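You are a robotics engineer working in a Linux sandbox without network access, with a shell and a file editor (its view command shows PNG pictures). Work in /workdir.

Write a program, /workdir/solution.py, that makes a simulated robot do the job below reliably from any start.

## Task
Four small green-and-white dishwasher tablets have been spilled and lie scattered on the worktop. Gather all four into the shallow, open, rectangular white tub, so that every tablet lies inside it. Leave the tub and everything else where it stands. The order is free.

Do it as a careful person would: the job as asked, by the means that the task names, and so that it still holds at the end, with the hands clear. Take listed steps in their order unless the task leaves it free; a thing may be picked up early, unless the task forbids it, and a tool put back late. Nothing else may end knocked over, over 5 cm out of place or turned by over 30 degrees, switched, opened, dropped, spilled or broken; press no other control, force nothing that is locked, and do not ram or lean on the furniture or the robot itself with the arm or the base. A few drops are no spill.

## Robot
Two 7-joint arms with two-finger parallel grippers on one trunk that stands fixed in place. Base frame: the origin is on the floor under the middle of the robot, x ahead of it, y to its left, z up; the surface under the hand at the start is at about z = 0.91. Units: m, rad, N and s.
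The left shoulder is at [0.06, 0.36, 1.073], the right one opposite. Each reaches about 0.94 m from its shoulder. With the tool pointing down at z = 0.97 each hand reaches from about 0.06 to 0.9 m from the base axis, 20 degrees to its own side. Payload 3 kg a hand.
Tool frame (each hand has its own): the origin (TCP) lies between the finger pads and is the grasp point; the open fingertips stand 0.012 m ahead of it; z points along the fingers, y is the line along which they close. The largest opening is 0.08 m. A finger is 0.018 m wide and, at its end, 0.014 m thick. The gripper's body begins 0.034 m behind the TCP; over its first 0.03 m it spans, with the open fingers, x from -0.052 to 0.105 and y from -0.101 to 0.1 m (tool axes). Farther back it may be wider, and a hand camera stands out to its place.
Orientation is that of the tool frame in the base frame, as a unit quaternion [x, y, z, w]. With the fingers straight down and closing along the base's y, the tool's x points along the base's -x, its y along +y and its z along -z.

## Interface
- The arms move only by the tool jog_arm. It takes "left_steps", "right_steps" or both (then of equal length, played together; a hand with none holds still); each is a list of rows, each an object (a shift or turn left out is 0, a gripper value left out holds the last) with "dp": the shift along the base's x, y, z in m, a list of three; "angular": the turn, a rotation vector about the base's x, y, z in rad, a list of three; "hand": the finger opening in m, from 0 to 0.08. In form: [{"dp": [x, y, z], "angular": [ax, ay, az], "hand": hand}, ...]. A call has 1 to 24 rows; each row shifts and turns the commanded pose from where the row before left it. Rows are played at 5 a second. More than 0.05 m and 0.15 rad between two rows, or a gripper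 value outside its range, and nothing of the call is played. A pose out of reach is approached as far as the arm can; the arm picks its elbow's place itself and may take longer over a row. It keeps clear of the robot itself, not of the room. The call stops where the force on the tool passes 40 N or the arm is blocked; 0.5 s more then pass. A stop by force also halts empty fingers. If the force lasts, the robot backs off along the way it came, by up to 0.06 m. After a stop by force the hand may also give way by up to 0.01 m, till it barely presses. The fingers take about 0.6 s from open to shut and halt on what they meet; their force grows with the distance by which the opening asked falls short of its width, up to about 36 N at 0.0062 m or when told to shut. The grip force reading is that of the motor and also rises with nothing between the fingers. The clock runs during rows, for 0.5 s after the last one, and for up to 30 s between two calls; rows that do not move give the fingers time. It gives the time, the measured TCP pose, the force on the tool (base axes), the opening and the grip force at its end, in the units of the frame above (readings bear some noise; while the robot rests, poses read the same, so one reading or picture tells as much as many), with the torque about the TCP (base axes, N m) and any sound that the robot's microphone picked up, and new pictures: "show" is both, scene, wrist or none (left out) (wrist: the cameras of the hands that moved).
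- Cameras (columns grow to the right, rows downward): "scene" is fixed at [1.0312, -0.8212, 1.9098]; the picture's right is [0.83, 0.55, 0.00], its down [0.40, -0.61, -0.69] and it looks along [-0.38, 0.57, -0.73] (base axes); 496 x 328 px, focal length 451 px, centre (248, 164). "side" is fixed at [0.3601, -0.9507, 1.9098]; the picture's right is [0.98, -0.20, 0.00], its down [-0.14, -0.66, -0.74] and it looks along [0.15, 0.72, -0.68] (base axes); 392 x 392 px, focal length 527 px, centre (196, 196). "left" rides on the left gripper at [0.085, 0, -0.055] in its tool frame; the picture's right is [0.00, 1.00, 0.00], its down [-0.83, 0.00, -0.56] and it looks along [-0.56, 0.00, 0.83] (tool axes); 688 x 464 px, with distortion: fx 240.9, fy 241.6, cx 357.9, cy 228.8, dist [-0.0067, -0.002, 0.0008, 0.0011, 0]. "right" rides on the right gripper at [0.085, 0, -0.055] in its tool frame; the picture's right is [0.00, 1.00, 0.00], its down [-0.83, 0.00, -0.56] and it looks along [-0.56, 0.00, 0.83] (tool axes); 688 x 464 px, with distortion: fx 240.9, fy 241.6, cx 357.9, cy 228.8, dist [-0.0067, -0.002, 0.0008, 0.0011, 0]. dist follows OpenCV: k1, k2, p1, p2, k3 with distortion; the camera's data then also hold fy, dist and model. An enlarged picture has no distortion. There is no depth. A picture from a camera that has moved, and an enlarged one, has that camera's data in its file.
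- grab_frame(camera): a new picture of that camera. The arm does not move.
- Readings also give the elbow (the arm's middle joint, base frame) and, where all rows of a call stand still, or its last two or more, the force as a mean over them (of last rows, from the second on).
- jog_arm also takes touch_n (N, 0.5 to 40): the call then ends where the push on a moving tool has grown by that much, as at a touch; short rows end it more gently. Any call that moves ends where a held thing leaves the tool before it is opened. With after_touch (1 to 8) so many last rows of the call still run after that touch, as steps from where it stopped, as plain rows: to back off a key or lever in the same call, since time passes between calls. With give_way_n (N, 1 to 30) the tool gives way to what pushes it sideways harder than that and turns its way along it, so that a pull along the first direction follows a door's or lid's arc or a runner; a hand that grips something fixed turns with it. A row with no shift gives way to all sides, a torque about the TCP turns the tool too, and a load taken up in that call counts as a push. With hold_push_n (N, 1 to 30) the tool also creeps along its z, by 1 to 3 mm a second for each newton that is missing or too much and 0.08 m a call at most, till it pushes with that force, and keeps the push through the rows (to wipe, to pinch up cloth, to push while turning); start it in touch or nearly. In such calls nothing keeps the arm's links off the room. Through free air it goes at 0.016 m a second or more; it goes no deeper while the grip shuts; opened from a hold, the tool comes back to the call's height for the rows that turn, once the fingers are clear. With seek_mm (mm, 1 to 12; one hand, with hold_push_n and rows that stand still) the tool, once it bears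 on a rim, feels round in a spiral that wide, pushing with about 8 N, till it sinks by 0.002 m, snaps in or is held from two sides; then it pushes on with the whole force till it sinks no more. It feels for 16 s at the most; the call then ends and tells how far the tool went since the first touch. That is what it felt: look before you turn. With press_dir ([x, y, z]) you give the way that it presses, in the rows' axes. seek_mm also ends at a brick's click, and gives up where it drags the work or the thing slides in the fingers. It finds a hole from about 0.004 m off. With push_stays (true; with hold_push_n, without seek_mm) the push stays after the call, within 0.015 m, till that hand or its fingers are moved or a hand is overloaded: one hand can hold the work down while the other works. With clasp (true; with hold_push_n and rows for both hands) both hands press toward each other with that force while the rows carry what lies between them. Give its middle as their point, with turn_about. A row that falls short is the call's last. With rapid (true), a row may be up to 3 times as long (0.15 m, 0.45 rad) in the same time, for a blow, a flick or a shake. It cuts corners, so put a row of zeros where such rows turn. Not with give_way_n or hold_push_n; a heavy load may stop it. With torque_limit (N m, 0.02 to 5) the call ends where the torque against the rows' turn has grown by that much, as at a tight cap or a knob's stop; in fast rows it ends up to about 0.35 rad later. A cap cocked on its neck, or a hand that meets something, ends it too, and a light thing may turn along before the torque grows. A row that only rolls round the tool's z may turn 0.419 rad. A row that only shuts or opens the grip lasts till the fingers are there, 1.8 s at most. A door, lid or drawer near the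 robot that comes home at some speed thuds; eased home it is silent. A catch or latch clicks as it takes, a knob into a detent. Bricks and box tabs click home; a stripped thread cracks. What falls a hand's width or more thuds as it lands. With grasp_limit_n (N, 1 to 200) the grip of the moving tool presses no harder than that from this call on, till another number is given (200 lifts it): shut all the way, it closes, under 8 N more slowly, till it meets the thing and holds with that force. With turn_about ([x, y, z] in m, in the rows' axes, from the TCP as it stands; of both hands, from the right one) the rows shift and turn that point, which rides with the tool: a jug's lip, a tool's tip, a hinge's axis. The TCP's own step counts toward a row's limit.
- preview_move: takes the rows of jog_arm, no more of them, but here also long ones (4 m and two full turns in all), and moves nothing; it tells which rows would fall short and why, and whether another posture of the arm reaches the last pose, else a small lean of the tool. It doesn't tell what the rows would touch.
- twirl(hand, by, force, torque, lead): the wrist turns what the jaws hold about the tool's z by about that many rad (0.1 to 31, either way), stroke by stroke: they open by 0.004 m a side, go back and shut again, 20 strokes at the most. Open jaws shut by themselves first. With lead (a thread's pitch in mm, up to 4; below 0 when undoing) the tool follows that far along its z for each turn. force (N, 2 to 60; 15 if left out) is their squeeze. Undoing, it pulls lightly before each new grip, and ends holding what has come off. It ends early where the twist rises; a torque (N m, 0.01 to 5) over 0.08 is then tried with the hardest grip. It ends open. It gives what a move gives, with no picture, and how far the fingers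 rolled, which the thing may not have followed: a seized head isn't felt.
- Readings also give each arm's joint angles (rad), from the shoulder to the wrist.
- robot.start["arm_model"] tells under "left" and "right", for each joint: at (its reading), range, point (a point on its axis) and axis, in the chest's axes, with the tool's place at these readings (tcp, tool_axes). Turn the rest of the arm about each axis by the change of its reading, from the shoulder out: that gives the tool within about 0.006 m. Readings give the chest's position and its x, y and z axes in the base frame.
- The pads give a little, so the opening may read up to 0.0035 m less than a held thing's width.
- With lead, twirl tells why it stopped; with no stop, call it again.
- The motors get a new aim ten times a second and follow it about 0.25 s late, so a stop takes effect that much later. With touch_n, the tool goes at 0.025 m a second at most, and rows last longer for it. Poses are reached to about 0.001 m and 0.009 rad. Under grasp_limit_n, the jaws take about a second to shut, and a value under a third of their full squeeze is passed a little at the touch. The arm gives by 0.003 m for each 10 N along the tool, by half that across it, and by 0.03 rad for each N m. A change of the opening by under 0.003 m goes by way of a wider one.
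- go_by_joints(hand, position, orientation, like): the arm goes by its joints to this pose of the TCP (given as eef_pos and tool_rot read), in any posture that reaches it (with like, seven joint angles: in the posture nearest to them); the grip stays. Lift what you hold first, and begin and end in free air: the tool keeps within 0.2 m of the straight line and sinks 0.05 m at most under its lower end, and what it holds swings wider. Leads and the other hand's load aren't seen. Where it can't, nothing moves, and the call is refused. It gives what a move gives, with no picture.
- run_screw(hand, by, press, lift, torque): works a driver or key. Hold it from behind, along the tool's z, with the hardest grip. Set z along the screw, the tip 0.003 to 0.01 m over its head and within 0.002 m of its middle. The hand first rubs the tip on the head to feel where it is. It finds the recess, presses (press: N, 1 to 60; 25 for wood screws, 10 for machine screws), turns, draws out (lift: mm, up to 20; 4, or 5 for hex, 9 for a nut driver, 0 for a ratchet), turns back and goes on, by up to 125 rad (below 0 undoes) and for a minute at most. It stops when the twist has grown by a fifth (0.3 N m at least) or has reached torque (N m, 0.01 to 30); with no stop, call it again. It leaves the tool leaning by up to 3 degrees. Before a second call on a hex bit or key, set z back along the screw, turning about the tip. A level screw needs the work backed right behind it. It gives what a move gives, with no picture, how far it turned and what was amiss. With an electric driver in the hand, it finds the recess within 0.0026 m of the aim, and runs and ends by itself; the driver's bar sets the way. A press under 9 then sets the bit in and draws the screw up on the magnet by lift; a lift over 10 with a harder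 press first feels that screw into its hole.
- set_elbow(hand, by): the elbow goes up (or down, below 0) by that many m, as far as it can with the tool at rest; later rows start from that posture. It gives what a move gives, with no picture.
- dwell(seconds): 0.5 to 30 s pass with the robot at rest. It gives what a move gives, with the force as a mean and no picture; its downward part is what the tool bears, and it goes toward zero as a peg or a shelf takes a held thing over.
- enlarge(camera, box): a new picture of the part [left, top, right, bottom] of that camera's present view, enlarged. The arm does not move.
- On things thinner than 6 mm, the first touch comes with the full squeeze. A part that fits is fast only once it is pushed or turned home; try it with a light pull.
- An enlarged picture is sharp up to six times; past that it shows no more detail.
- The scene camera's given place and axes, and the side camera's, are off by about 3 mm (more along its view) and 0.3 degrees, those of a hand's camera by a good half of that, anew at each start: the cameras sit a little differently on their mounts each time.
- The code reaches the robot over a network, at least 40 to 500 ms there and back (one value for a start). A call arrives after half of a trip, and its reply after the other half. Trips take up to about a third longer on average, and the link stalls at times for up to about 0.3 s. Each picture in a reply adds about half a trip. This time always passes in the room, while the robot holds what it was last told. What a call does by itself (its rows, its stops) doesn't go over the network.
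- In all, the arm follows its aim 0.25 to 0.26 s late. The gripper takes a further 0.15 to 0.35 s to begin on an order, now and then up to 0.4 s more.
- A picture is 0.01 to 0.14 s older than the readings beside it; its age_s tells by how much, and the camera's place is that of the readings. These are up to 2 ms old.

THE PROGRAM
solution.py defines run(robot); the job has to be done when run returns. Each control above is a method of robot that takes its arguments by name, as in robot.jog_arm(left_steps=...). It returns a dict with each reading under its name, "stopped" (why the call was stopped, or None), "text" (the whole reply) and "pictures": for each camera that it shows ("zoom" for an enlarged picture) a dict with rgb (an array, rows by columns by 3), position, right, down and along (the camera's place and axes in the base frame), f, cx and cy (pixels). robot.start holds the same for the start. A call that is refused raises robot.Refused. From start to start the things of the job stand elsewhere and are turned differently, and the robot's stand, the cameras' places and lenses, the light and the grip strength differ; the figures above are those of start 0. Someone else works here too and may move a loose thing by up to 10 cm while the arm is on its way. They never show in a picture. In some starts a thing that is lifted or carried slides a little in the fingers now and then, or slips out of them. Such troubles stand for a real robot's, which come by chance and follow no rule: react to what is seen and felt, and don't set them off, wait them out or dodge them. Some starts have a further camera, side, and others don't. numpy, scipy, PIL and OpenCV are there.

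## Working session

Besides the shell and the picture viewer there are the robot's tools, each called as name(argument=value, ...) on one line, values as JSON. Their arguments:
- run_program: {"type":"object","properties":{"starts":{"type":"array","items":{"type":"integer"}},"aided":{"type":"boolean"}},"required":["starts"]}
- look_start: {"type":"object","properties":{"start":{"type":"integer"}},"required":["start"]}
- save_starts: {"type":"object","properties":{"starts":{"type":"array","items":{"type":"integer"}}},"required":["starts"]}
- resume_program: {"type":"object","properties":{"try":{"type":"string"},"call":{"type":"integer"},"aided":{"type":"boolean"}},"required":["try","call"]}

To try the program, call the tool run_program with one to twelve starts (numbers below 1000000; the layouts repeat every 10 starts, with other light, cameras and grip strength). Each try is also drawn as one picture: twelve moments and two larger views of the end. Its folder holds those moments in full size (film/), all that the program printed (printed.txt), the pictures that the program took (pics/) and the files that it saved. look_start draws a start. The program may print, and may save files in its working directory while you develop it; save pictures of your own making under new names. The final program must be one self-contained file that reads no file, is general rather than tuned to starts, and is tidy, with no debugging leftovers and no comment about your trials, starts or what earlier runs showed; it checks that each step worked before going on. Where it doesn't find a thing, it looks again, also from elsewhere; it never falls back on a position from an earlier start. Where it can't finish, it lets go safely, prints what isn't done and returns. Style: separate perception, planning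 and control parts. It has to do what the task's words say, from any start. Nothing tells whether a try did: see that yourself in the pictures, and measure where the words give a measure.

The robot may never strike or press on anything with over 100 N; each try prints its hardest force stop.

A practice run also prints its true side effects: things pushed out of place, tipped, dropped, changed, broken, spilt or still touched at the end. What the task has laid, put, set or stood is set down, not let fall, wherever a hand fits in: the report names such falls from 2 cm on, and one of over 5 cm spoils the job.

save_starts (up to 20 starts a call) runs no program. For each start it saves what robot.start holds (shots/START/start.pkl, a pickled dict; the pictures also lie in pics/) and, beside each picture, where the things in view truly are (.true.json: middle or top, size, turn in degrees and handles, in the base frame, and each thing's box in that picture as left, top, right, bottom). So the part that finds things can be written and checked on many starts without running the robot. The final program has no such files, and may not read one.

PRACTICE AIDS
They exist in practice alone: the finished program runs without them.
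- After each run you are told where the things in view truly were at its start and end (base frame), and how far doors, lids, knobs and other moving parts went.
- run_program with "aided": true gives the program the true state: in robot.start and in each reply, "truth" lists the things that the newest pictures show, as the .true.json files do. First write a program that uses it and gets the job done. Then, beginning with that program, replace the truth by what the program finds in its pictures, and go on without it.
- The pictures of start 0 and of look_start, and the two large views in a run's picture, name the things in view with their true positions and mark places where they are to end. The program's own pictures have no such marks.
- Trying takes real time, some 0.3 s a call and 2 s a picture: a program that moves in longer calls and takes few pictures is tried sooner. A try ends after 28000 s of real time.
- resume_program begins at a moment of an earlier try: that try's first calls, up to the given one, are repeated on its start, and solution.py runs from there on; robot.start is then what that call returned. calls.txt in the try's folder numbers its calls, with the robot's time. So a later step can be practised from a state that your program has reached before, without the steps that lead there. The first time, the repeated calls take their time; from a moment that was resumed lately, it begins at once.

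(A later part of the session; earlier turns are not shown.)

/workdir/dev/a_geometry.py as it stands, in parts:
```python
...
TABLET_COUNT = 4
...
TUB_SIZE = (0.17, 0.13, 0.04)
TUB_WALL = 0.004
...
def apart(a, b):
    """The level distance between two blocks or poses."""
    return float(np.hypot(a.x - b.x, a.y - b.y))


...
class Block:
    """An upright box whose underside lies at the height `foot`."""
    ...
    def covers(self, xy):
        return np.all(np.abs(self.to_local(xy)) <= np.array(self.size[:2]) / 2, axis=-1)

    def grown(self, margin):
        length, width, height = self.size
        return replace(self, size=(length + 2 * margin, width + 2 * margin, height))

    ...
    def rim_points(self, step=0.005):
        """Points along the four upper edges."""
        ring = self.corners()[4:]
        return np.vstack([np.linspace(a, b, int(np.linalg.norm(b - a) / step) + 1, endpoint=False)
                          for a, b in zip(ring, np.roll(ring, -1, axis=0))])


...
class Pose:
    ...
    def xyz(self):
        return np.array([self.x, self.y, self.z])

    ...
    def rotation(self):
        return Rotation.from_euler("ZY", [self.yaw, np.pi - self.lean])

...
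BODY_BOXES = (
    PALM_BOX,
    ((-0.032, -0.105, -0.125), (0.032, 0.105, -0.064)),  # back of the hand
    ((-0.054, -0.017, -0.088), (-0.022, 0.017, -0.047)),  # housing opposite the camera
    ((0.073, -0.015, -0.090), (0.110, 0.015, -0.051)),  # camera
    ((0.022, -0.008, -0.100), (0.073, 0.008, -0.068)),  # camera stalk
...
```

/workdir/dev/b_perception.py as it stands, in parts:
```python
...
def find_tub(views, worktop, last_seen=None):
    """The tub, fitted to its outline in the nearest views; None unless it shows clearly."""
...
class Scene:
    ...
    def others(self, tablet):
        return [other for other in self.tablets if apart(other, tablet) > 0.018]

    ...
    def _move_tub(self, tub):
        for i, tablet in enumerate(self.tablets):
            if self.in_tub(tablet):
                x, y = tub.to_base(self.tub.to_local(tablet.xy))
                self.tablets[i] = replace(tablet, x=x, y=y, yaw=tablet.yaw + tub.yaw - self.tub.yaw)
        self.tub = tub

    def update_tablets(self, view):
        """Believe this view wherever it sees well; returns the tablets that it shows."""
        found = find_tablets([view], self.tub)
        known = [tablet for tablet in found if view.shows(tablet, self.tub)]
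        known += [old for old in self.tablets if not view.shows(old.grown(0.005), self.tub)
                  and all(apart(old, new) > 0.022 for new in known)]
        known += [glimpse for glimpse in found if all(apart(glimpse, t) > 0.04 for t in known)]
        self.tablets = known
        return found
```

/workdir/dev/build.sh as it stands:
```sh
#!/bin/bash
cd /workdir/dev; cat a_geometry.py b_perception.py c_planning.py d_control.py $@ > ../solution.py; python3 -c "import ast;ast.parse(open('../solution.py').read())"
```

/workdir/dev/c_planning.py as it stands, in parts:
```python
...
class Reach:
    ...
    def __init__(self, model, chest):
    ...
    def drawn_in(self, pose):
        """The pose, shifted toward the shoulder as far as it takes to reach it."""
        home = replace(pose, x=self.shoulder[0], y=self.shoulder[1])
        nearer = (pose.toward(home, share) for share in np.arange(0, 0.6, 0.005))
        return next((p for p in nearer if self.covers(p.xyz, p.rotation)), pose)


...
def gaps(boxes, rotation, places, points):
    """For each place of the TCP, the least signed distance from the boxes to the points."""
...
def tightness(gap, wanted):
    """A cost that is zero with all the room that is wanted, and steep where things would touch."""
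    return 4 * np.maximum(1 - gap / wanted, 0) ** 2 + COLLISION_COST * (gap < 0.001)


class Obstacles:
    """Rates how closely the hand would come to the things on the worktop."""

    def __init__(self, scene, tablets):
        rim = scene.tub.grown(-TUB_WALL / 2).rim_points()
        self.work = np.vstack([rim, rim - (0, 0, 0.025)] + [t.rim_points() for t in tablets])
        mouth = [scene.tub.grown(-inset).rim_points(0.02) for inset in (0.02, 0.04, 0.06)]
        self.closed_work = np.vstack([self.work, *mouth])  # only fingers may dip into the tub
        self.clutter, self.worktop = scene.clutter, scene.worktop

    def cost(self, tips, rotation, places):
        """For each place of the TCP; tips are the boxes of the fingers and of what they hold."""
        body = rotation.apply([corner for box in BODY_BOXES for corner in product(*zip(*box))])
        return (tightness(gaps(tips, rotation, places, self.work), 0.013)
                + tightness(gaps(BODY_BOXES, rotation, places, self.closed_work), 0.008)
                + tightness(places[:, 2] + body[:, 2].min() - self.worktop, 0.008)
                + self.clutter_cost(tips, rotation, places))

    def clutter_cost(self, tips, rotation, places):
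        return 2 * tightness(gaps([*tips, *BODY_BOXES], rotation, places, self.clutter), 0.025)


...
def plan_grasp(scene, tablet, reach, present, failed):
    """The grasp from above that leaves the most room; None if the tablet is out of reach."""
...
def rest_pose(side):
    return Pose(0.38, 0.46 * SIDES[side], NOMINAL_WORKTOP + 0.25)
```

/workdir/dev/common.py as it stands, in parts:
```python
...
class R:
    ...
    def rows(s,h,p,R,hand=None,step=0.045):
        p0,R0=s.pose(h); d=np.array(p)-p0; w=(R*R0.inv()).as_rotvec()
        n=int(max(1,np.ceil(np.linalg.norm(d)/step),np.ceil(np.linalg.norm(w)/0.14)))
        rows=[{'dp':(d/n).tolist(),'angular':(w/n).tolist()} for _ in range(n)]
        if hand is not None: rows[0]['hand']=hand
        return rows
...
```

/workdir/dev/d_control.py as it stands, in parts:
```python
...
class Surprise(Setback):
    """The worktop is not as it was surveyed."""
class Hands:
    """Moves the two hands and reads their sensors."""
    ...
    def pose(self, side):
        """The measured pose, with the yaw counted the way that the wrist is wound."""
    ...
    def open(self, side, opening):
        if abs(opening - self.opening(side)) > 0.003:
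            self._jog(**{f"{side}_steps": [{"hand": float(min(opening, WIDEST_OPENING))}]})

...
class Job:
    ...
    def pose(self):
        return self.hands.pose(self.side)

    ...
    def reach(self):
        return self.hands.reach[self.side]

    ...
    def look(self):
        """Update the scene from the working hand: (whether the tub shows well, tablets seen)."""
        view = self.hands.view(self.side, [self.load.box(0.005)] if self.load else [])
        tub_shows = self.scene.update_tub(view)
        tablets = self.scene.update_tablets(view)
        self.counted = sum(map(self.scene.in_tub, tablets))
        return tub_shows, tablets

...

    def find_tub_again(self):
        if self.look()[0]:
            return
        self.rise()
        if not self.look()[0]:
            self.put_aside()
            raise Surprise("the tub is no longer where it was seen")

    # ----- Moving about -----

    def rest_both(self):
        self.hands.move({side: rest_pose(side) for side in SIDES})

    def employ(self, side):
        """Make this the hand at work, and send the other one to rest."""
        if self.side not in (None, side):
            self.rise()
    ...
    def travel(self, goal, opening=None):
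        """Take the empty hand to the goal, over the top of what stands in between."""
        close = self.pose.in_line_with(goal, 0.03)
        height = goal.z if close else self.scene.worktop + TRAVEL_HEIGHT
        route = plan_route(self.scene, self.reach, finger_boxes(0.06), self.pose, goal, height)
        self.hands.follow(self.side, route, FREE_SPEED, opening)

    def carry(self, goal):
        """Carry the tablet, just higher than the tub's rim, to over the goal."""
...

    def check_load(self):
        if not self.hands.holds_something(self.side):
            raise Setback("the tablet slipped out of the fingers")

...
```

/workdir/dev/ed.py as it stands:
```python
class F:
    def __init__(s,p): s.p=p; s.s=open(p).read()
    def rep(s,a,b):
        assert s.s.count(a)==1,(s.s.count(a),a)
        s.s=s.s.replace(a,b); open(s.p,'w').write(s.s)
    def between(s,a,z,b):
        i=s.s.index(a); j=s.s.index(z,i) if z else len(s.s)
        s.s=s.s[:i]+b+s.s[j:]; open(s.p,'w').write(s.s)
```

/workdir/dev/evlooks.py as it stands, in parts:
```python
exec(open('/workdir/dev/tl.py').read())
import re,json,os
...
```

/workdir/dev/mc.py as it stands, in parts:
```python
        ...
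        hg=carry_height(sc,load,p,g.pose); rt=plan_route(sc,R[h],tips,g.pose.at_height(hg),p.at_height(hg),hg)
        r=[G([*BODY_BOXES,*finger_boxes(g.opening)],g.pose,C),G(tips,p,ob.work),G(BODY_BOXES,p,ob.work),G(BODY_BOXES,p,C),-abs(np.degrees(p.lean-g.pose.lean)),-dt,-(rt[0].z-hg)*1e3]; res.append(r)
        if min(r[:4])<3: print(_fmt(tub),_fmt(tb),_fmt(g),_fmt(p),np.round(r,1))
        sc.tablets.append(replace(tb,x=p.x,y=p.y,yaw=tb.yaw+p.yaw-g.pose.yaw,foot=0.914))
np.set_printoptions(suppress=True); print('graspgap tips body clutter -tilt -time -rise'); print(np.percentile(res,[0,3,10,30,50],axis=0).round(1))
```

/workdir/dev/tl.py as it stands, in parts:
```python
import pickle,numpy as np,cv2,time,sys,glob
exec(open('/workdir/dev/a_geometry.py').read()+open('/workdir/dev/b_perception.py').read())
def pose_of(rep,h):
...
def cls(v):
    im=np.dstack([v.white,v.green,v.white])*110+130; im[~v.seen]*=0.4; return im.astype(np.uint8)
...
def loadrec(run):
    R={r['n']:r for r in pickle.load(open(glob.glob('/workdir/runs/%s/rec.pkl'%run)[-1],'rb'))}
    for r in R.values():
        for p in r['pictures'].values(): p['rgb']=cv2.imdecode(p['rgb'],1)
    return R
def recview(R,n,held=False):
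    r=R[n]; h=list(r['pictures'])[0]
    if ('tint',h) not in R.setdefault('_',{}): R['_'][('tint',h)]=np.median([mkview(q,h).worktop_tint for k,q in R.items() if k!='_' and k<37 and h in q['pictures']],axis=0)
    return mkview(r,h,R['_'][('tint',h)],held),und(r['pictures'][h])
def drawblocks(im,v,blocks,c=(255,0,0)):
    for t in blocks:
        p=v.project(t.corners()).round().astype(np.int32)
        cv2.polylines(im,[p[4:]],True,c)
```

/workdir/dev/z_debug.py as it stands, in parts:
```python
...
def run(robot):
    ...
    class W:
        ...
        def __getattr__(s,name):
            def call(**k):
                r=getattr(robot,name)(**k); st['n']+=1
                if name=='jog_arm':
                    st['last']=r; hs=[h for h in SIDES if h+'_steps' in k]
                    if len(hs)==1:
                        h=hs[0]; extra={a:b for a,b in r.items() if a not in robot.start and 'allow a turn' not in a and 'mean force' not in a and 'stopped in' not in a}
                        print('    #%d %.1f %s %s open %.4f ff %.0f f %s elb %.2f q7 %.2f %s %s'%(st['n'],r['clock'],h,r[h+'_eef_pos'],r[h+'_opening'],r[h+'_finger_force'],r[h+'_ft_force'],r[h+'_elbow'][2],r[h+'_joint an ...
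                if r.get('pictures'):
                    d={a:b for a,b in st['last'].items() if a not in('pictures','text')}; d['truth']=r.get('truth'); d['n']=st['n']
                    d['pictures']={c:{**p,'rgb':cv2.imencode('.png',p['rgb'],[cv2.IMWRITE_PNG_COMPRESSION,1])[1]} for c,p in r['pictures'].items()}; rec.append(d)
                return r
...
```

```bash
cd /workdir && cat > /tmp/e.py <<'EOF'
exec(open('/workdir/dev/ed.py').read())
f=F('/workdir/dev/b_perception.py')
f.rep('''        known += [glimpse for glimpse in found if all(apart(glimpse, t) > 0.04 for t in known)]
''','''        if len(known) < TABLET_COUNT:
            known += [glimpse for glimpse in found if all(apart(glimpse, t) > 0.04 for t in known)]
''')
f=F('/workdir/dev/z_debug.py')
f.rep('''                    d['pictures']=''','''                    if r.get('truth') and st['n']>37: print('      truth',' '.join('%s(%.3f %.3f %.3f %.0f)'%('TUB' if 'tub' in t['name'] else '',*t['centre'],t.get('yaw',999)) for t in r['truth'] if 'tablet' in t['name'] and 'goal' not in t['name']),file=log)
                    d['pictures']=''')
EOF
python3 /tmp/e.py; cat > dev/y_faults.py <<'EOF'


# ---- development: made-up faults, to exercise the recovery code ----
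_run0 = run
def run(robot):
    rng=np.random.default_rng(int(abs(robot.start['left_eef_pos'][0]*1e4+robot.start['pictures']['left']['f']*1e3)))
    def shift(lo,hi):
        a=rng.uniform(0,7); return rng.uniform(lo,hi)*np.array([np.cos(a),np.sin(a)])
    def moved(o,d): return replace(o,x=o.x+d[0],y=o.y+d[1])
    def free(job,t):
        if job.scene.tub.grown(0.03).covers(t.xy) or t.x<0.33 or abs(t.y)>0.33: return False
        g=[plan_grasp(job.scene,t,r,rest_pose(s),[]) for s,r in job.hands.reach.items()]
        return any(a and a.cost<3 for a in g)
    def tubshift(job,lo,hi):
        for _ in range(50):
            d=shift(lo,hi); t=moved(job.scene.tub,d)
            if not t.grown(0.03).covers(job.scene.clutter[:,:2]).any() and t.x<0.78: return d
        return np.zeros(2)
    n={'pick':0,'grip':0,'place':0,'set_down':0}; armed=[None]
    def wrap(name,f):
        g=getattr(Job,name)
        def h(self,*a):
            n[name]+=1; return g(self,*(f(self,*a) or a))
        setattr(Job,name,h)
    def pick(job,t,side):
        if n['pick'] in FAULTS.get('tablet',()):
            for _ in range(30):
                d=shift(0.06,0.10); m=moved(t,d)
                if free(job,m) and plan_grasp(job.scene,m,job.hands.reach[side],rest_pose(side),[]):
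                    print('FAULT tablet belief',d.round(3)); job.scene.tablets=job.scene.others(t)+[m]; return m,side
    def grip(job,t,goal):
        if n['grip'] in FAULTS.get('late_tablet',()):
            for _ in range(30):
                d=shift(0.015,0.035) if rng.random()<0.6 else shift(0.04,0.1); m=moved(t,d)
                if free(job,m) and job.reach.covers(moved(job.pose,d).xyz,goal.rotation):
                    print('FAULT late tablet',d.round(3)); job.scene.tablets=job.scene.others(t)+[m]; job.travel(moved(job.pose,d)); return m,moved(goal,d)
    def place(job):
        if n['place'] in FAULTS.get('tub',()):
            d=tubshift(job,0.07,0.10); print('FAULT tub belief',d.round(3)); job.scene._move_tub(replace(moved(job.scene.tub,d),yaw=job.scene.tub.yaw+rng.uniform(-.4,.4)))
        if n['place'] in FAULTS.get('slip',()): armed[0]=(job,rng.uniform(*FAULTS.get('slip_at',(-0.02,0.03))))
        if n['place'] in FAULTS.get('short',()): job.reach.span*=0.78; print('FAULT short',job.side)
    def set_down(job,goal):
        if n['set_down'] in FAULTS.get('late_tub',()):
            for _ in range(30):
                d=tubshift(job,0.03,0.10)
                if job.reach.covers(moved(job.pose,d).xyz,goal.rotation) and Obstacles(job.scene,[]).clutter_cost([],goal.rotation,moved(goal,d).xyz[None])[0]<2:
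                    print('FAULT late tub',d.round(3)); job.scene._move_tub(moved(job.scene.tub,d)); job.carry(moved(goal,d)); return (moved(goal,d),)
    for k,f in dict(pick=pick,grip=grip,place=place,set_down=set_down).items(): wrap(k,f)
    jog=Hands._jog
    def _jog(self,**k):
        if armed[0] and 'touch_n' not in k:
            job,m=armed[0]; rows=k[job.side+'_steps']; p=job.pose.xyz
            for i,r in enumerate(rows):
                p=p+r.get('dp',0)
                if job.scene.tub.grown(m).covers(p[:2]) and p[2]>0.96:
                    while job.scene.tub.grown(m).covers(p[:2]) and np.linalg.norm(r['dp'])>0.001:
                        p=p-0.1*np.array(r['dp']); r['dp']=(0.9*np.array(r['dp'])).tolist()
                    print('FAULT slip %.3f outside the rim'%m); armed[0]=None
                    jog(self,**{job.side+'_steps':rows[:i+1]}); jog(self,**{job.side+'_steps':[{'hand':0.05}]}); jog(self,**{job.side+'_steps':[{'hand':0.0}]}); return
        jog(self,**k)
    Hands._jog=_jog
    if FAULTS.get('count5'): globals()['TABLET_COUNT']=5
    _run0(robot)
EOF
echo "FAULTS={'tablet':(1,5),'tub':(1,3),'late_tablet':(2,4),'late_tub':(2,4)}" > dev/x_mode.py; dev/build.sh x_mode.py y_faults.py z_debug.py
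```

```text
(no output)
```

run_program(starts=[30,31,33,36,39], aided=true)

```text
start 30: the program ran to its end; ended at 364 s after 175 calls; force stops 0; side effects: none; picture: runs/008_start30/film.png
truly, at the start (base frame, m): dishwasher tablet middle [0.804, -0.283, 0.917], turned -134.0 degrees; tablet tub middle [0.773, 0.059, 0.93], turned 114.0 degrees; dishwasher tablet middle [0.516, -0.255, 0.917], turned -99.0 degrees; dishwasher tablet middle [0.617, 0.076, 0.917], turned -176.0 degrees; dishwasher tablet middle [0.449, -0.055, 0.917], turned 50.0 degrees; tumbler middle [0.685, 0.215, 0.956], turned -90.0 degrees; mug middle [0.688, 0.325, 0.965], turned -150.0 degrees
truly, at the end (base frame, m): dishwasher tablet middle [0.742, 0.085, 0.921], turned -113.0 degrees; tablet tub middle [0.768, 0.062, 0.93], turned 114.0 degrees; dishwasher tablet middle [0.782, 0.048, 0.921], turned -158.0 degrees; dishwasher tablet middle [0.811, 0.083, 0.921], turned 25.0 degrees; dishwasher tablet middle [0.722, 0.043, 0.921], turned 23.0 degrees; measuring jug middle [0.725, 0.485, 0.982], turned -130.0 degrees; mug middle [0.688, 0.325, 0.965], turned -150.0 degrees; tumbler middle [0.685, 0.215, 0.956], turned -90.0 degrees
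truly, parts that move: kettle switch turns from 0 (shut) to 14 (open) degrees: 0 at the start, 0 to 0 on the way, 0 at the end; dial turns from 0 (shut) to 355 (open) degrees: 0 at the start, 0 to 0 on the way, 0 at the end; kettle lid turns from 0 (shut) to 82 (open) degrees: -0 at the start, -0 to -0 on the way, -0 at the end; spray bottle trigger turns from 0 (shut) to 20 (open) degrees: -0 at the start, -0 to -0 on the way, -0 at the end; wide unit top drawer slides from 0 (shut) to 420 (open) mm: 0 at the start, 0 to 0 on the way, 0 at the end; wide unit middle drawer slides from 0 (shut) to 420 (open) mm: 0 at the start, 0 to 0 on the way, 0 at the end
FAULT tablet belief [-0.009  0.084]
Trying again: a tablet is no longer where it was seen.
FAULT tub belief [-0.033 -0.071]
FAULT late tablet [0.082 0.033]
Trying again: no tablet shows between the open fingers.
FAULT late tub [-0.041 -0.059]
Trying again: the tablet didn't come to rest at the expected height.
FAULT tub belief [-0.042 -0.09 ]
FAULT tablet belief [-0.016  0.073]
Trying again: a tablet is no longer where it was seen.
FAULT late tablet [-0.037  0.032]
Trying again: no tablet shows between the open fingers.
FAULT late tub [-0.036 -0.02 ]
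Trying again: the tablet didn't come to rest at the expected height.
Trying again: the tablet didn't come to rest at the expected height.
All 4 tablets lie in the tub.

start 31: the program ran to its end; ended at 421 s after 212 calls; force stops 0; side effects: none; picture: runs/008_start31/film.png
truly, at the start (base frame, m): dishwasher tablet middle [0.607, -0.313, 0.917], turned 165.0 degrees; tablet tub middle [0.673, -0.026, 0.93], turned -177.0 degrees; dishwasher tablet middle [0.653, -0.256, 0.917], turned 44.0 degrees; dishwasher tablet middle [0.392, -0.129, 0.917], turned -139.0 degrees; dishwasher tablet middle [0.391, 0.254, 0.917], turned -150.0 degrees; tumbler middle [0.635, 0.165, 0.956], turned -90.0 degrees; mug middle [0.638, 0.275, 0.965], turned -150.0 degrees; mug middle [0.651, -0.451, 0.772], turned 29.0 degrees; cereal bowl middle [0.79, 0.26, 0.944], turned -90.0 degrees; measuring jug middle [0.675, 0.435, 0.982], turned -130.0 degrees; short glass middle [0.727, -0.458, 0.754], turned -60.0 degrees; tall cut glass middle [0.811, -0.461, 0.785], turned -78.0 degrees
truly, at the end (base frame, m): dishwasher tablet middle [0.642, -0.02, 0.921], turned -180.0 degrees; tablet tub middle [0.673, -0.026, 0.93], turned -177.0 degrees; dishwasher tablet middle [0.669, 0.026, 0.921], turned 93.0 degrees; dishwasher tablet middle [0.704, -0.028, 0.921], turned -177.0 degrees; dishwasher tablet middle [0.678, -0.08, 0.921], turned -176.0 degrees; measuring jug middle [0.675, 0.435, 0.982], turned -130.0 degrees; mug middle [0.638, 0.275, 0.965], turned -150.0 degrees; dial middle [0.748, 0.56, 0.958], turned to 0.0 degrees (shut 0.0, open 355.0); kitchen timer middle [0.748, 0.56, 0.927], turned -90.0 degrees; tumbler middle [0.635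, 0.165, 0.956], turned -90.0 degrees
truly, parts that move: dial turns from 0 (shut) to 355 (open) degrees: 0 at the start, 0 to 0 on the way, 0 at the end; kettle switch turns from 0 (shut) to 14 (open) degrees: 0 at the start, 0 to 0 on the way, 0 at the end; kettle lid turns from 0 (shut) to 82 (open) degrees: -0 at the start, -0 to -0 on the way, -0 at the end; spray bottle trigger turns from 0 (shut) to 20 (open) degrees: -0 at the start, -0 to -0 on the way, -0 at the end; wide unit top drawer slides from 0 (shut) to 420 (open) mm: 0 at the start, 0 to 0 on the way, 0 at the end; soap pump slides from 0 (shut) to 13 (open) mm: -0 at the start, -0 to -0 on the way, -0 at the end
FAULT tablet belief [-0.041  0.082]
Trying again: a tablet is no longer where it was seen.
FAULT tub belief [-0.063 -0.039]
FAULT late tablet [-0.012 -0.016]
Trying again: no tablet shows between the open fingers.
FAULT late tub [-0.002 -0.034]
Trying again: the tablet didn't come to rest at the expected height.
FAULT tub belief [-0.07  0.01]
FAULT tablet belief [-0.079 -0.006]
Trying again: a tablet is no longer where it was seen.
FAULT late tablet [0.045 0.026]
Trying again: the hand touched something on its way down to a tablet.
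FAULT late tub [-0.068 -0.042]
Trying again: a tablet is no longer where it was seen.
All 4 tablets lie in the tub.

start 33: the program ran to its end; ended at 406 s after 254 calls; force stops 0; side effects: none; picture: runs/008_start33/film.png
truly, at the start (base frame, m): dishwasher tablet middle [0.777, -0.274, 0.917], turned 124.0 degrees; tablet tub middle [0.631, -0.058, 0.93], turned -163.0 degrees; dishwasher tablet middle [0.606, -0.285, 0.917], turned 11.0 degrees; dishwasher tablet middle [0.392, 0.091, 0.917], turned -174.0 degrees; dishwasher tablet middle [0.424, 0.211, 0.917], turned 156.0 degrees; tumbler middle [0.685, 0.215, 0.956], turned -90.0 degrees; mug middle [0.688, 0.325, 0.965], turned -150.0 degrees; cereal bowl middle [0.84, 0.31, 0.944], turned -90.0 degrees
truly, at the end (base frame, m): dishwasher tablet middle [0.676, -0.064, 0.921], turned 107.0 degrees; tablet tub middle [0.631, -0.055, 0.93], turned -163.0 degrees; dishwasher tablet middle [0.598, -0.058, 0.921], turned 2.0 degrees; dishwasher tablet middle [0.635, -0.012, 0.921], turned -162.0 degrees; dishwasher tablet middle [0.641, -0.096, 0.921], turned 107.0 degrees; measuring jug middle [0.725, 0.485, 0.982], turned -130.0 degrees; mug middle [0.688, 0.325, 0.965], turned -150.0 degrees; tumbler middle [0.685, 0.215, 0.956], turned -90.0 degrees
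truly, parts that move: kettle switch turns from 0 (shut) to 14 (open) degrees: 0 at the start, 0 to 0 on the way, 0 at the end; dial turns from 0 (shut) to 355 (open) degrees: 0 at the start, 0 to 0 on the way, 0 at the end; kettle lid turns from 0 (shut) to 82 (open) degrees: -0 at the start, -0 to -0 on the way, -0 at the end; wide unit top drawer slides from 0 (shut) to 420 (open) mm: 0 at the start, 0 to 0 on the way, 0 at the end; soap pump slides from 0 (shut) to 13 (open) mm: -0 at the start, -0 to -0 on the way, -0 at the end
FAULT tablet belief [-0.065 -0.018]
Trying again: a tablet is no longer where it was seen.
FAULT tub belief [-0.068  0.029]
FAULT late tablet [-0.019  0.002]
Trying again: no tablet shows between the open fingers.
FAULT late tub [ 0.087 -0.02 ]
Trying again: the tablet didn't come to rest at the expected height.
FAULT tub belief [-0.037  0.079]
Trying again: the tub is no longer where it was seen.
FAULT tablet belief [ 0.078 -0.052]
Trying again: a tablet is no longer where it was seen.
FAULT late tablet [-0.029  0.033]
Trying again: the hand touched something on its way down to a tablet.
FAULT late tub [-0.023  0.03 ]
All 4 tablets lie in the tub.

start 36: the program ran to its end; ended at 377 s after 239 calls; force stops 0; side effects: none; picture: runs/008_start36/film.png
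truly, at the start (base frame, m): dishwasher tablet middle [0.797, -0.049, 0.917], turned -177.0 degrees; tablet tub middle [0.586, 0.025, 0.93], turned 68.0 degrees; dishwasher tablet middle [0.497, -0.228, 0.917], turned 54.0 degrees; dishwasher tablet middle [0.414, 0.302, 0.917], turned -22.0 degrees; dishwasher tablet middle [0.362, -0.016, 0.917], turned -80.0 degrees; tumbler middle [0.635, 0.265, 0.956], turned -90.0 degrees; mug middle [0.638, 0.375, 0.965], turned -150.0 degrees; measuring jug middle [0.675, 0.535, 0.982], turned -130.0 degrees; cereal bowl middle [0.79, 0.36, 0.944], turned -90.0 degrees; mug middle [0.651, -0.351, 0.772], turned 29.0 degrees
truly, at the end (base frame, m): dishwasher tablet middle [0.537, 0.029, 0.921], turned 128.0 degrees; tablet tub middle [0.586, 0.025, 0.93], turned 68.0 degrees; dishwasher tablet middle [0.594, 0.056, 0.921], turned 68.0 degrees; dishwasher tablet middle [0.635, 0.007, 0.921], turned -22.0 degrees; dishwasher tablet middle [0.568, -0.001, 0.921], turned -113.0 degrees; mug middle [0.638, 0.375, 0.965], turned -150.0 degrees; measuring jug middle [0.675, 0.535, 0.982], turned -130.0 degrees; tumbler middle [0.635, 0.265, 0.956], turned -90.0 degrees
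truly, parts that move: kettle switch turns from 0 (shut) to 14 (open) degrees: 0 at the start, 0 to 0 on the way, 0 at the end; spray bottle trigger turns from 0 (shut) to 20 (open) degrees: -0 at the start, -0 to -0 on the way, -0 at the end; dial turns from 0 (shut) to 355 (open) degrees: 0 at the start, 0 to 0 on the way, 0 at the end; kettle lid turns from 0 (shut) to 82 (open) degrees: -0 at the start, -0 to -0 on the way, -0 at the end; soap pump slides from 0 (shut) to 13 (open) mm: -0 at the start, -0 to -0 on the way, -0 at the end; wide unit top drawer slides from 0 (shut) to 420 (open) mm: 0 at the start, 0 to 0 on the way, 0 at the end; spray head slides from 0 (shut) to 70 (open) mm: -0 at the start, -0 to -0 on the way, -0 at the end; spray boost button slides from 0 (shut) to 2 (open) mm: -0 at the start, -0 to -0 on the way, -0 at the end
FAULT tablet belief [-0.038 -0.049]
Trying again: a tablet is no longer where it was seen.
FAULT tub belief [0.068 0.049]
FAULT late tablet [0.022 0.006]
Trying again: the hand touched something on its way down to a tablet.
FAULT late tub [-0.046  0.074]
Trying again: the tablet didn't come to rest at the expected height.
FAULT tub belief [ 0.022 -0.087]
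FAULT tablet belief [-0.026  0.086]
Trying again: a tablet is no longer where it was seen.
FAULT late tablet [ 0.02  -0.012]
Trying again: the hand touched something on its way down to a tablet.
FAULT late tub [ 0.018 -0.064]
Trying again: the tablet didn't come to rest at the expected height.
All 4 tablets lie in the tub.

start 39: the program ran to its end; ended at 300 s after 149 calls; force stops 0; side effects: none; picture: runs/008_start39/film.png
truly, at the start (base frame, m): dishwasher tablet middle [0.796, -0.251, 0.917], turned -178.0 degrees; tablet tub middle [0.664, -0.034, 0.93], turned 177.0 degrees; dishwasher tablet middle [0.726, -0.209, 0.917], turned -12.0 degrees; dishwasher tablet middle [0.526, -0.07, 0.917], turned -120.0 degrees; dishwasher tablet middle [0.707, 0.11, 0.917], turned 164.0 degrees; tumbler middle [0.685, 0.215, 0.956], turned -90.0 degrees; mug middle [0.688, 0.325, 0.965], turned -150.0 degrees; cereal bowl middle [0.84, 0.31, 0.944], turned -90.0 degrees; measuring jug middle [0.725, 0.485, 0.982], turned -130.0 degrees
truly, at the end (base frame, m): dishwasher tablet middle [0.634, -0.043, 0.921], turned 180.0 degrees; tablet tub middle [0.666, -0.034, 0.93], turned 177.0 degrees; dishwasher tablet middle [0.711, -0.005, 0.921], turned -3.0 degrees; dishwasher tablet middle [0.67, 0.016, 0.921], turned -93.0 degrees; dishwasher tablet middle [0.668, -0.082, 0.921], turned 28.0 degrees; measuring jug middle [0.725, 0.485, 0.982], turned -130.0 degrees; mug middle [0.688, 0.325, 0.965], turned -150.0 degrees; tumbler middle [0.685, 0.215, 0.956], turned -90.0 degrees
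truly, parts that move: dial turns from 0 (shut) to 355 (open) degrees: 0 at the start, 0 to 0 on the way, 0 at the end; kettle switch turns from 0 (shut) to 14 (open) degrees: 0 at the start, 0 to 0 on the way, 0 at the end; kettle lid turns from 0 (shut) to 82 (open) degrees: -0 at the start, -0 to -0 on the way, -0 at the end; spray bottle trigger turns from 0 (shut) to 20 (open) degrees: -0 at the start, -0 to -0 on the way, -0 at the end; wide unit top drawer slides from 0 (shut) to 420 (open) mm: 0 at the start, 0 to 0 on the way, 0 at the end; soap pump slides from 0 (shut) to 13 (open) mm: -0 at the start, -0 to -0 on the way, -0 at the end
FAULT tablet belief [-0.026  0.093]
Trying again: a tablet is no longer where it was seen.
FAULT tub belief [0.086 0.035]
FAULT late tablet [0.025 0.011]
Trying again: no tablet shows between the open fingers.
FAULT late tub [0.078 0.038]
FAULT tablet belief [0.065 0.   ]
Trying again: a tablet is no longer where it was seen.
FAULT late tablet [-0.023  0.07 ]
Trying again: no tablet shows between the open fingers.
FAULT tub belief [0.042 0.069]
FAULT late tub [-0.01 -0.03]
Trying again: the tablet didn't come to rest at the expected height.
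All 4 tablets lie in the tub.
```

```bash
cd /workdir && tail -n 42 runs/008_start30/log.txt | cut -c1-165 | sed -E 's/ elb.* q7 [-0-9.]+//; s/stopped in row.*/STOP/'; echo; grep -B22 "Surprise('the tub" runs/008_start33/log.txt | grep -v truth | head -14 | cut -c1-150
```

```text
    #148 304.2 left [0.4454, 0.2714, 1.0924] open 0.0338 ff 0 f [0.1, 0.0, -0.5]  
    #149 306.1 left [0.3804, 0.4594, 1.0933] open 0.0338 ff 0 f [0.1, -0.4, -0.6]  
    #150 307.5 left [0.3801, 0.4592, 1.1598] open 0.0338 ff 0 f [-0.5, 1.0, -0.9]  
    #151 309.5 right [0.3813, -0.459, 1.077] open 0.0515 ff 0 f [-0.7, 0.1, 0.7]  
    #152 312.9 right [0.8053, -0.2845, 1.0716] open 0.0515 ff 0 f [0.5, -0.2, 0.0]  
    #153 314.2 right [0.802, -0.2826, 1.0011] open 0.0515 ff 0 f [0.7, 0.8, 0.0]  
      truth (0.804 -0.283 0.917 -134) TUB(0.773 0.059 0.930 114) (0.784 0.048 0.921 -157) (0.815 0.079 0.921 25) (0.726 0.040 0.921 23)
< look #154 [False [B(0.805 -0.284 46)]] | tub B(0.770 0.059 24) 4
    #155 317.0 right [0.8061, -0.2844, 1.0011] open 0.0515 ff 0 f [-0.1, -0.7, 0.4]  
> grip [B(0.805 -0.284 46) P(0.805 -0.284 0.924 y46 l0)]
    #156 321.2 right [0.805, -0.2833, 0.924] open 0.0515 ff 0 f [0.2, 0.7, 0.4]  
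      truth (0.804 -0.283 0.917 -134) TUB(0.773 0.059 0.930 114) (0.784 0.048 0.921 -157) (0.815 0.079 0.921 25) (0.726 0.040 0.921 23)
    #158 324.2 right [0.805, -0.2832, 0.9241] open 0.0255 ff 23 f [-0.2, 0.1, 0.2]  
> place []
    #159 327.5 right [0.8039, -0.2836, 0.9783] open 0.0255 ff 23 f [0.0, 0.2, -0.5]  
    #160 331.9 right [0.7278, 0.0839, 0.9788] open 0.0255 ff 23 f [1.1, 0.4, -0.2]  
      truth (0.728 0.085 0.973 -82) TUB(0.773 0.059 0.930 114) (0.784 0.048 0.921 -157) (0.815 0.079 0.921 25) (0.726 0.040 0.921 23)
< look #161 [True [B(0.726 0.039 24) B(0.784 0.048 24) B(0.814 0.079 25)]] | tub B(0.770 0.059 24) 3
> set_down [P(0.728 0.083 0.931 y99 l10)]
    #162 337.0 right [0.7266, 0.0827, 0.961] open 0.0255 ff 23 f [0.1, -0.2, -0.4] STOP
! set_down Setback("the tablet didn't come to rest at the expected height")
! place Setback("the tablet didn't come to rest at the expected height")
> recover [the tablet didn't come to rest at the expected height]
    #163 338.3 right [0.7283, 0.0838, 0.9787] open 0.0255 ff 23 f [-0.6, -1.0, 0.1]  
      truth (0.728 0.084 0.972 -81) TUB(0.773 0.059 0.930 114) (0.784 0.048 0.921 -157) (0.815 0.080 0.921 25) (0.726 0.040 0.921 23)
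< look #164 [True [B(0.726 0.039 24) B(0.783 0.048 24) B(0.814 0.078 26)]] | tub B(0.770 0.059 24) 3
> place []
    #165 343.2 right [0.7442, 0.0816, 0.9789] open 0.0255 ff 23 f [0.1, 1.5, -0.8]  
      truth (0.744 0.082 0.972 -111) TUB(0.773 0.059 0.930 114) (0.784 0.048 0.921 -157) (0.815 0.080 0.921 25) (0.726 0.040 0.921 23)
< look #166 [True [B(0.726 0.039 22) B(0.785 0.048 23) B(0.816 0.080 26)]] | tub B(0.770 0.059 24) 3
> set_down [P(0.744 0.082 0.931 y69 l10)]
    #167 348.7 right [0.7442, 0.0826, 0.9416] open 0.0255 ff 23 f [0.0, -1.1, -0.1]  
    #168 351.0 right [0.7438, 0.0812, 0.9312] open 0.0255 ff 23 f [0.0, -0.6, 0.2] STOP
    #169 352.4 right [0.7437, 0.0812, 0.9311] open 0.0336 ff 0 f [0.3, -1.1, 0.4]  
    #170 353.9 right [0.7425, 0.0804, 0.9796] open 0.0336 ff 0 f [-0.4, 0.5, -0.1]  
    #171 355.9 right [0.7321, 0.0751, 1.0753] open 0.0336 ff 0 f [-0.4, -0.1, -0.4]  
      truth (0.742 0.085 0.921 -113) TUB(0.768 0.062 0.930 114) (0.782 0.048 0.921 -158) (0.811 0.083 0.921 25) (0.722 0.043 0.921 23)
< look #172 [True [B(0.723 0.042 23) B(0.783 0.047 23) B(0.742 0.084 69) B(0.812 0.082 25)]] | tub B(0.768 0.061 25) 4
> withdraw []
    #173 358.1 right [0.7289, 0.0724, 1.0757] open 0.0336 ff 0 f [-0.8, -0.2, 0.2]  
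    #174 362.5 right [0.3764, -0.4597, 1.075] open 0.0336 ff 0 f [0.1, -0.1, 0.2]  
    #175 364.1 right [0.3839, -0.4626, 1.1587] open 0.0336 ff 0 f [0.1, 0.3, 0.0]  

> set_down [P(0.700 -0.028 0.928 y-72 l0)]
    #87 144.1 left [0.7008, -0.0288, 0.9645] open 0.0357 ff 22 f [-0.4, 0.6, 0.1] elb 1.24 q7 -0.86 stopped in row 5 (left hand): the force on the too
! set_down Setback("the tablet didn't come to rest at the expected height")
! place Setback("the tablet didn't come to rest at the expected height")
> recover [the tablet didn't come to rest at the expected height]
    #88 145.2 left [0.7008, -0.0287, 0.9765] open 0.0357 ff 22 f [0.0, 0.3, 0.1] elb 1.24 q7 -0.86  
< look #89 [True [B(0.641 -0.095 -72)]] | tub B(0.634 -0.054 -72) 3
> place []
    #90 148.6 left [0.5883, 0.0764, 0.9776] open 0.0357 ff 22 f [0.6, -1.4, -0.2] elb 1.36 q7 -1.04  
< look #91 [False []] | tub B(0.597 0.025 -81) 3
    #92 151.7 left [0.5884, 0.0757, 1.0747] open 0.0357 ff 22 f [-0.4, -0.4, -0.3] elb 1.37 q7 -0.99  
< look #93 [False []] | tub B(0.597 0.025 -81) 3
> put_aside []
    #94 154.1 left [0.5892, 0.0761, 0.9749] open 0.0357 ff 22 f [0.7, 1.1, 0.2] elb 1.35 q7 -1.04  
```

```bash
cd /workdir && cat > /tmp/a.py <<'EOF'
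src=open('/workdir/dev/tl.py').read().replace("open('/workdir/dev/b_perception.py').read()","open('/workdir/dev/b_perception.py').read().replace('    return tub if clear else None','    print(guess.x,guess.y,tub,inside.mean(),inside.sum()/np.abs(inside).sum(),around.sum()/np.abs(around).sum()); return tub')")
exec(src)
ims=[]
R=loadrec('008_start33')
for n in (91,93):
    v,a=recview(R,n,True); b=cls(v)
    f=find_tub([v],0.91,Block(0.597,0.025,np.radians(-81),0.91,TUB_SIZE))
    for im in (a,b): drawblocks(im,v,[f])
    ims.append(np.hstack([a,b]))
cv2.imwrite('/tmp/a.png',cv2.resize(np.vstack(ims)[...,::-1],None,fx=.75,fy=.75,interpolation=cv2.INTER_AREA))
EOF
python3 /tmp/a.py
```

```text
0.59 -0.010000000000000009 Block(x=np.float64(0.6238639162604376), y=np.float64(-0.04104938363125979), yaw=np.float64(-0.6607755176448182), foot=0.91, size=(0.17, 0.13, 0.04)) 0.15308745 0.9964262 -0.91124964
0.625 -0.029999999999999916 Block(x=np.float64(0.628105237961323), y=np.float64(-0.06118377189424729), yaw=np.float64(-1.3078343411742304), foot=0.91, size=(0.17, 0.13, 0.04)) 0.1597239 0.97061634 -0.9909948
```

View /tmp/a.png

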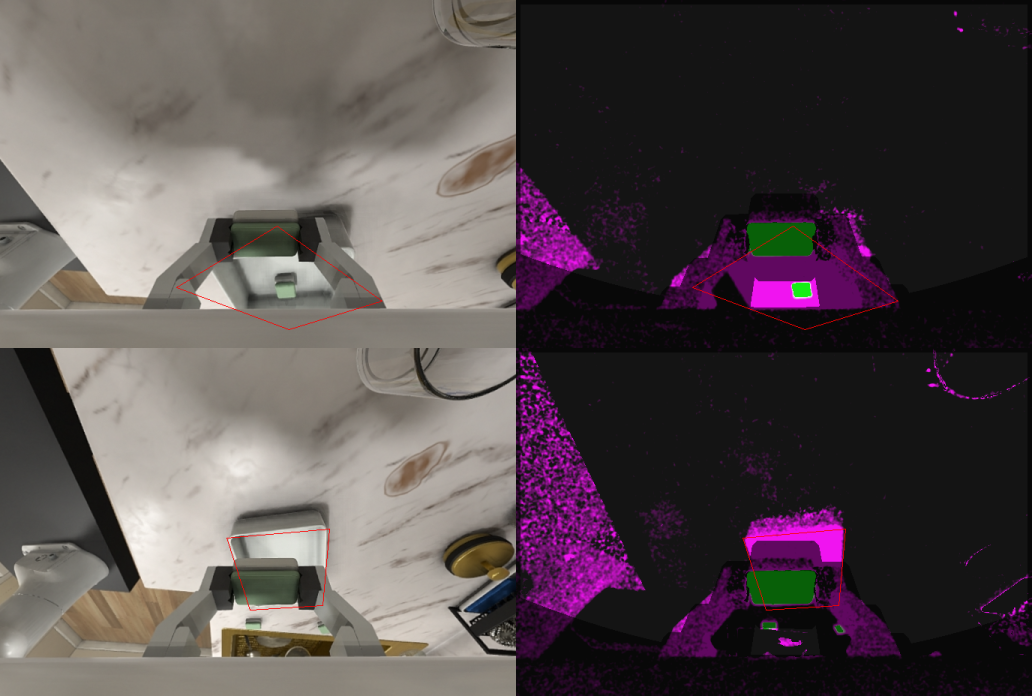

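```bash
cd /workdir && cat > /tmp/e.py <<'EOF'
exec(open('/workdir/dev/ed.py').read())
f=F('/workdir/dev/d_control.py')
f.between('''    def find_tub_again(self):''','''    # ----- Moving about''','''    def find_tub_again(self):
        """With a tablet in the hand, look from ever better places till the tub shows well."""
        for next_resort in (self.carry_over_tub, self.rise, self.put_aside):
            if self.look()[0]:
                return
            next_resort()
        raise Surprise("the tub is no longer where it was seen")

''')
f.rep('''    def check_load(self):''','''    def carry_over_tub(self):
        self.carry(self.reach.drawn_in(replace(self.pose, x=self.scene.tub.x, y=self.scene.tub.y)))

    def check_load(self):''')
f=F('/workdir/dev/c_planning.py')
f.between('''    def __init__(self, scene, tablets):''','''    def clutter_cost(''','''    def __init__(self, scene, tablets):
        rim = scene.tub.grown(-TUB_WALL / 2).rim_points()
        mouth = [scene.tub.grown(-inset).rim_points(0.02) for inset in (0.02, 0.04, 0.06)]
        self.walls = np.vstack([rim, rim - (0, 0, 0.025)])
        self.tablets = np.vstack([np.empty((0, 3))] + [tablet.rim_points() for tablet in tablets])
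        self.under_body = np.vstack([self.walls, self.tablets, *mouth])
        self.clutter, self.worktop = scene.clutter, scene.worktop

    def cost(self, tips, rotation, places):
        """For each place of the TCP; tips are the boxes of the fingers and of what they hold."""
        body = rotation.apply([corner for box in BODY_BOXES for corner in product(*zip(*box))])
        return (np.maximum(tightness(gaps(tips, rotation, places, self.walls), 0.014),
                           tightness(gaps(tips, rotation, places, self.tablets), 0.009))
                + tightness(gaps(BODY_BOXES, rotation, places, self.under_body), 0.008)
                + tightness(places[:, 2] + body[:, 2].min() - self.worktop, 0.008)
                + self.clutter_cost(tips, rotation, places))

''')
f=F('/workdir/dev/mc.py')
f.rep("G(tips,p,ob.work),G(BODY_BOXES,p,ob.work)","G(tips,p,ob.walls),G(tips,p,ob.tablets),G(BODY_BOXES,p,ob.under_body)")
f.rep("r[:4]","r[:5]"); f.rep("graspgap tips","graspgap walls tablets")
EOF
python3 /tmp/e.py; echo "FAULTS={'slip':(1,3,5,7),'slip_at':(-0.012,0.022)}" > dev/x_mode.py; dev/build.sh x_mode.py y_faults.py z_debug.py; ls /tmp/clutter19.npy && OMP_NUM_THREADS=1 python3 dev/mc.py 45
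```

```text
/tmp/clutter19.npyTraceback (most recent call last):
  File "/workdir/dev/mc.py", line 21, in <module>
    load=Load(g.pose.rotation.inv().apply(tb.corners()-g.pose.xyz),0,g.pose); load=replace(load,width=2*load.box[1][1]); sc.tablets=sc.others(tb); t0=time.time()
                                                                                                        ~~~~~~~~^^^
TypeError: 'method' object is not subscriptable
```

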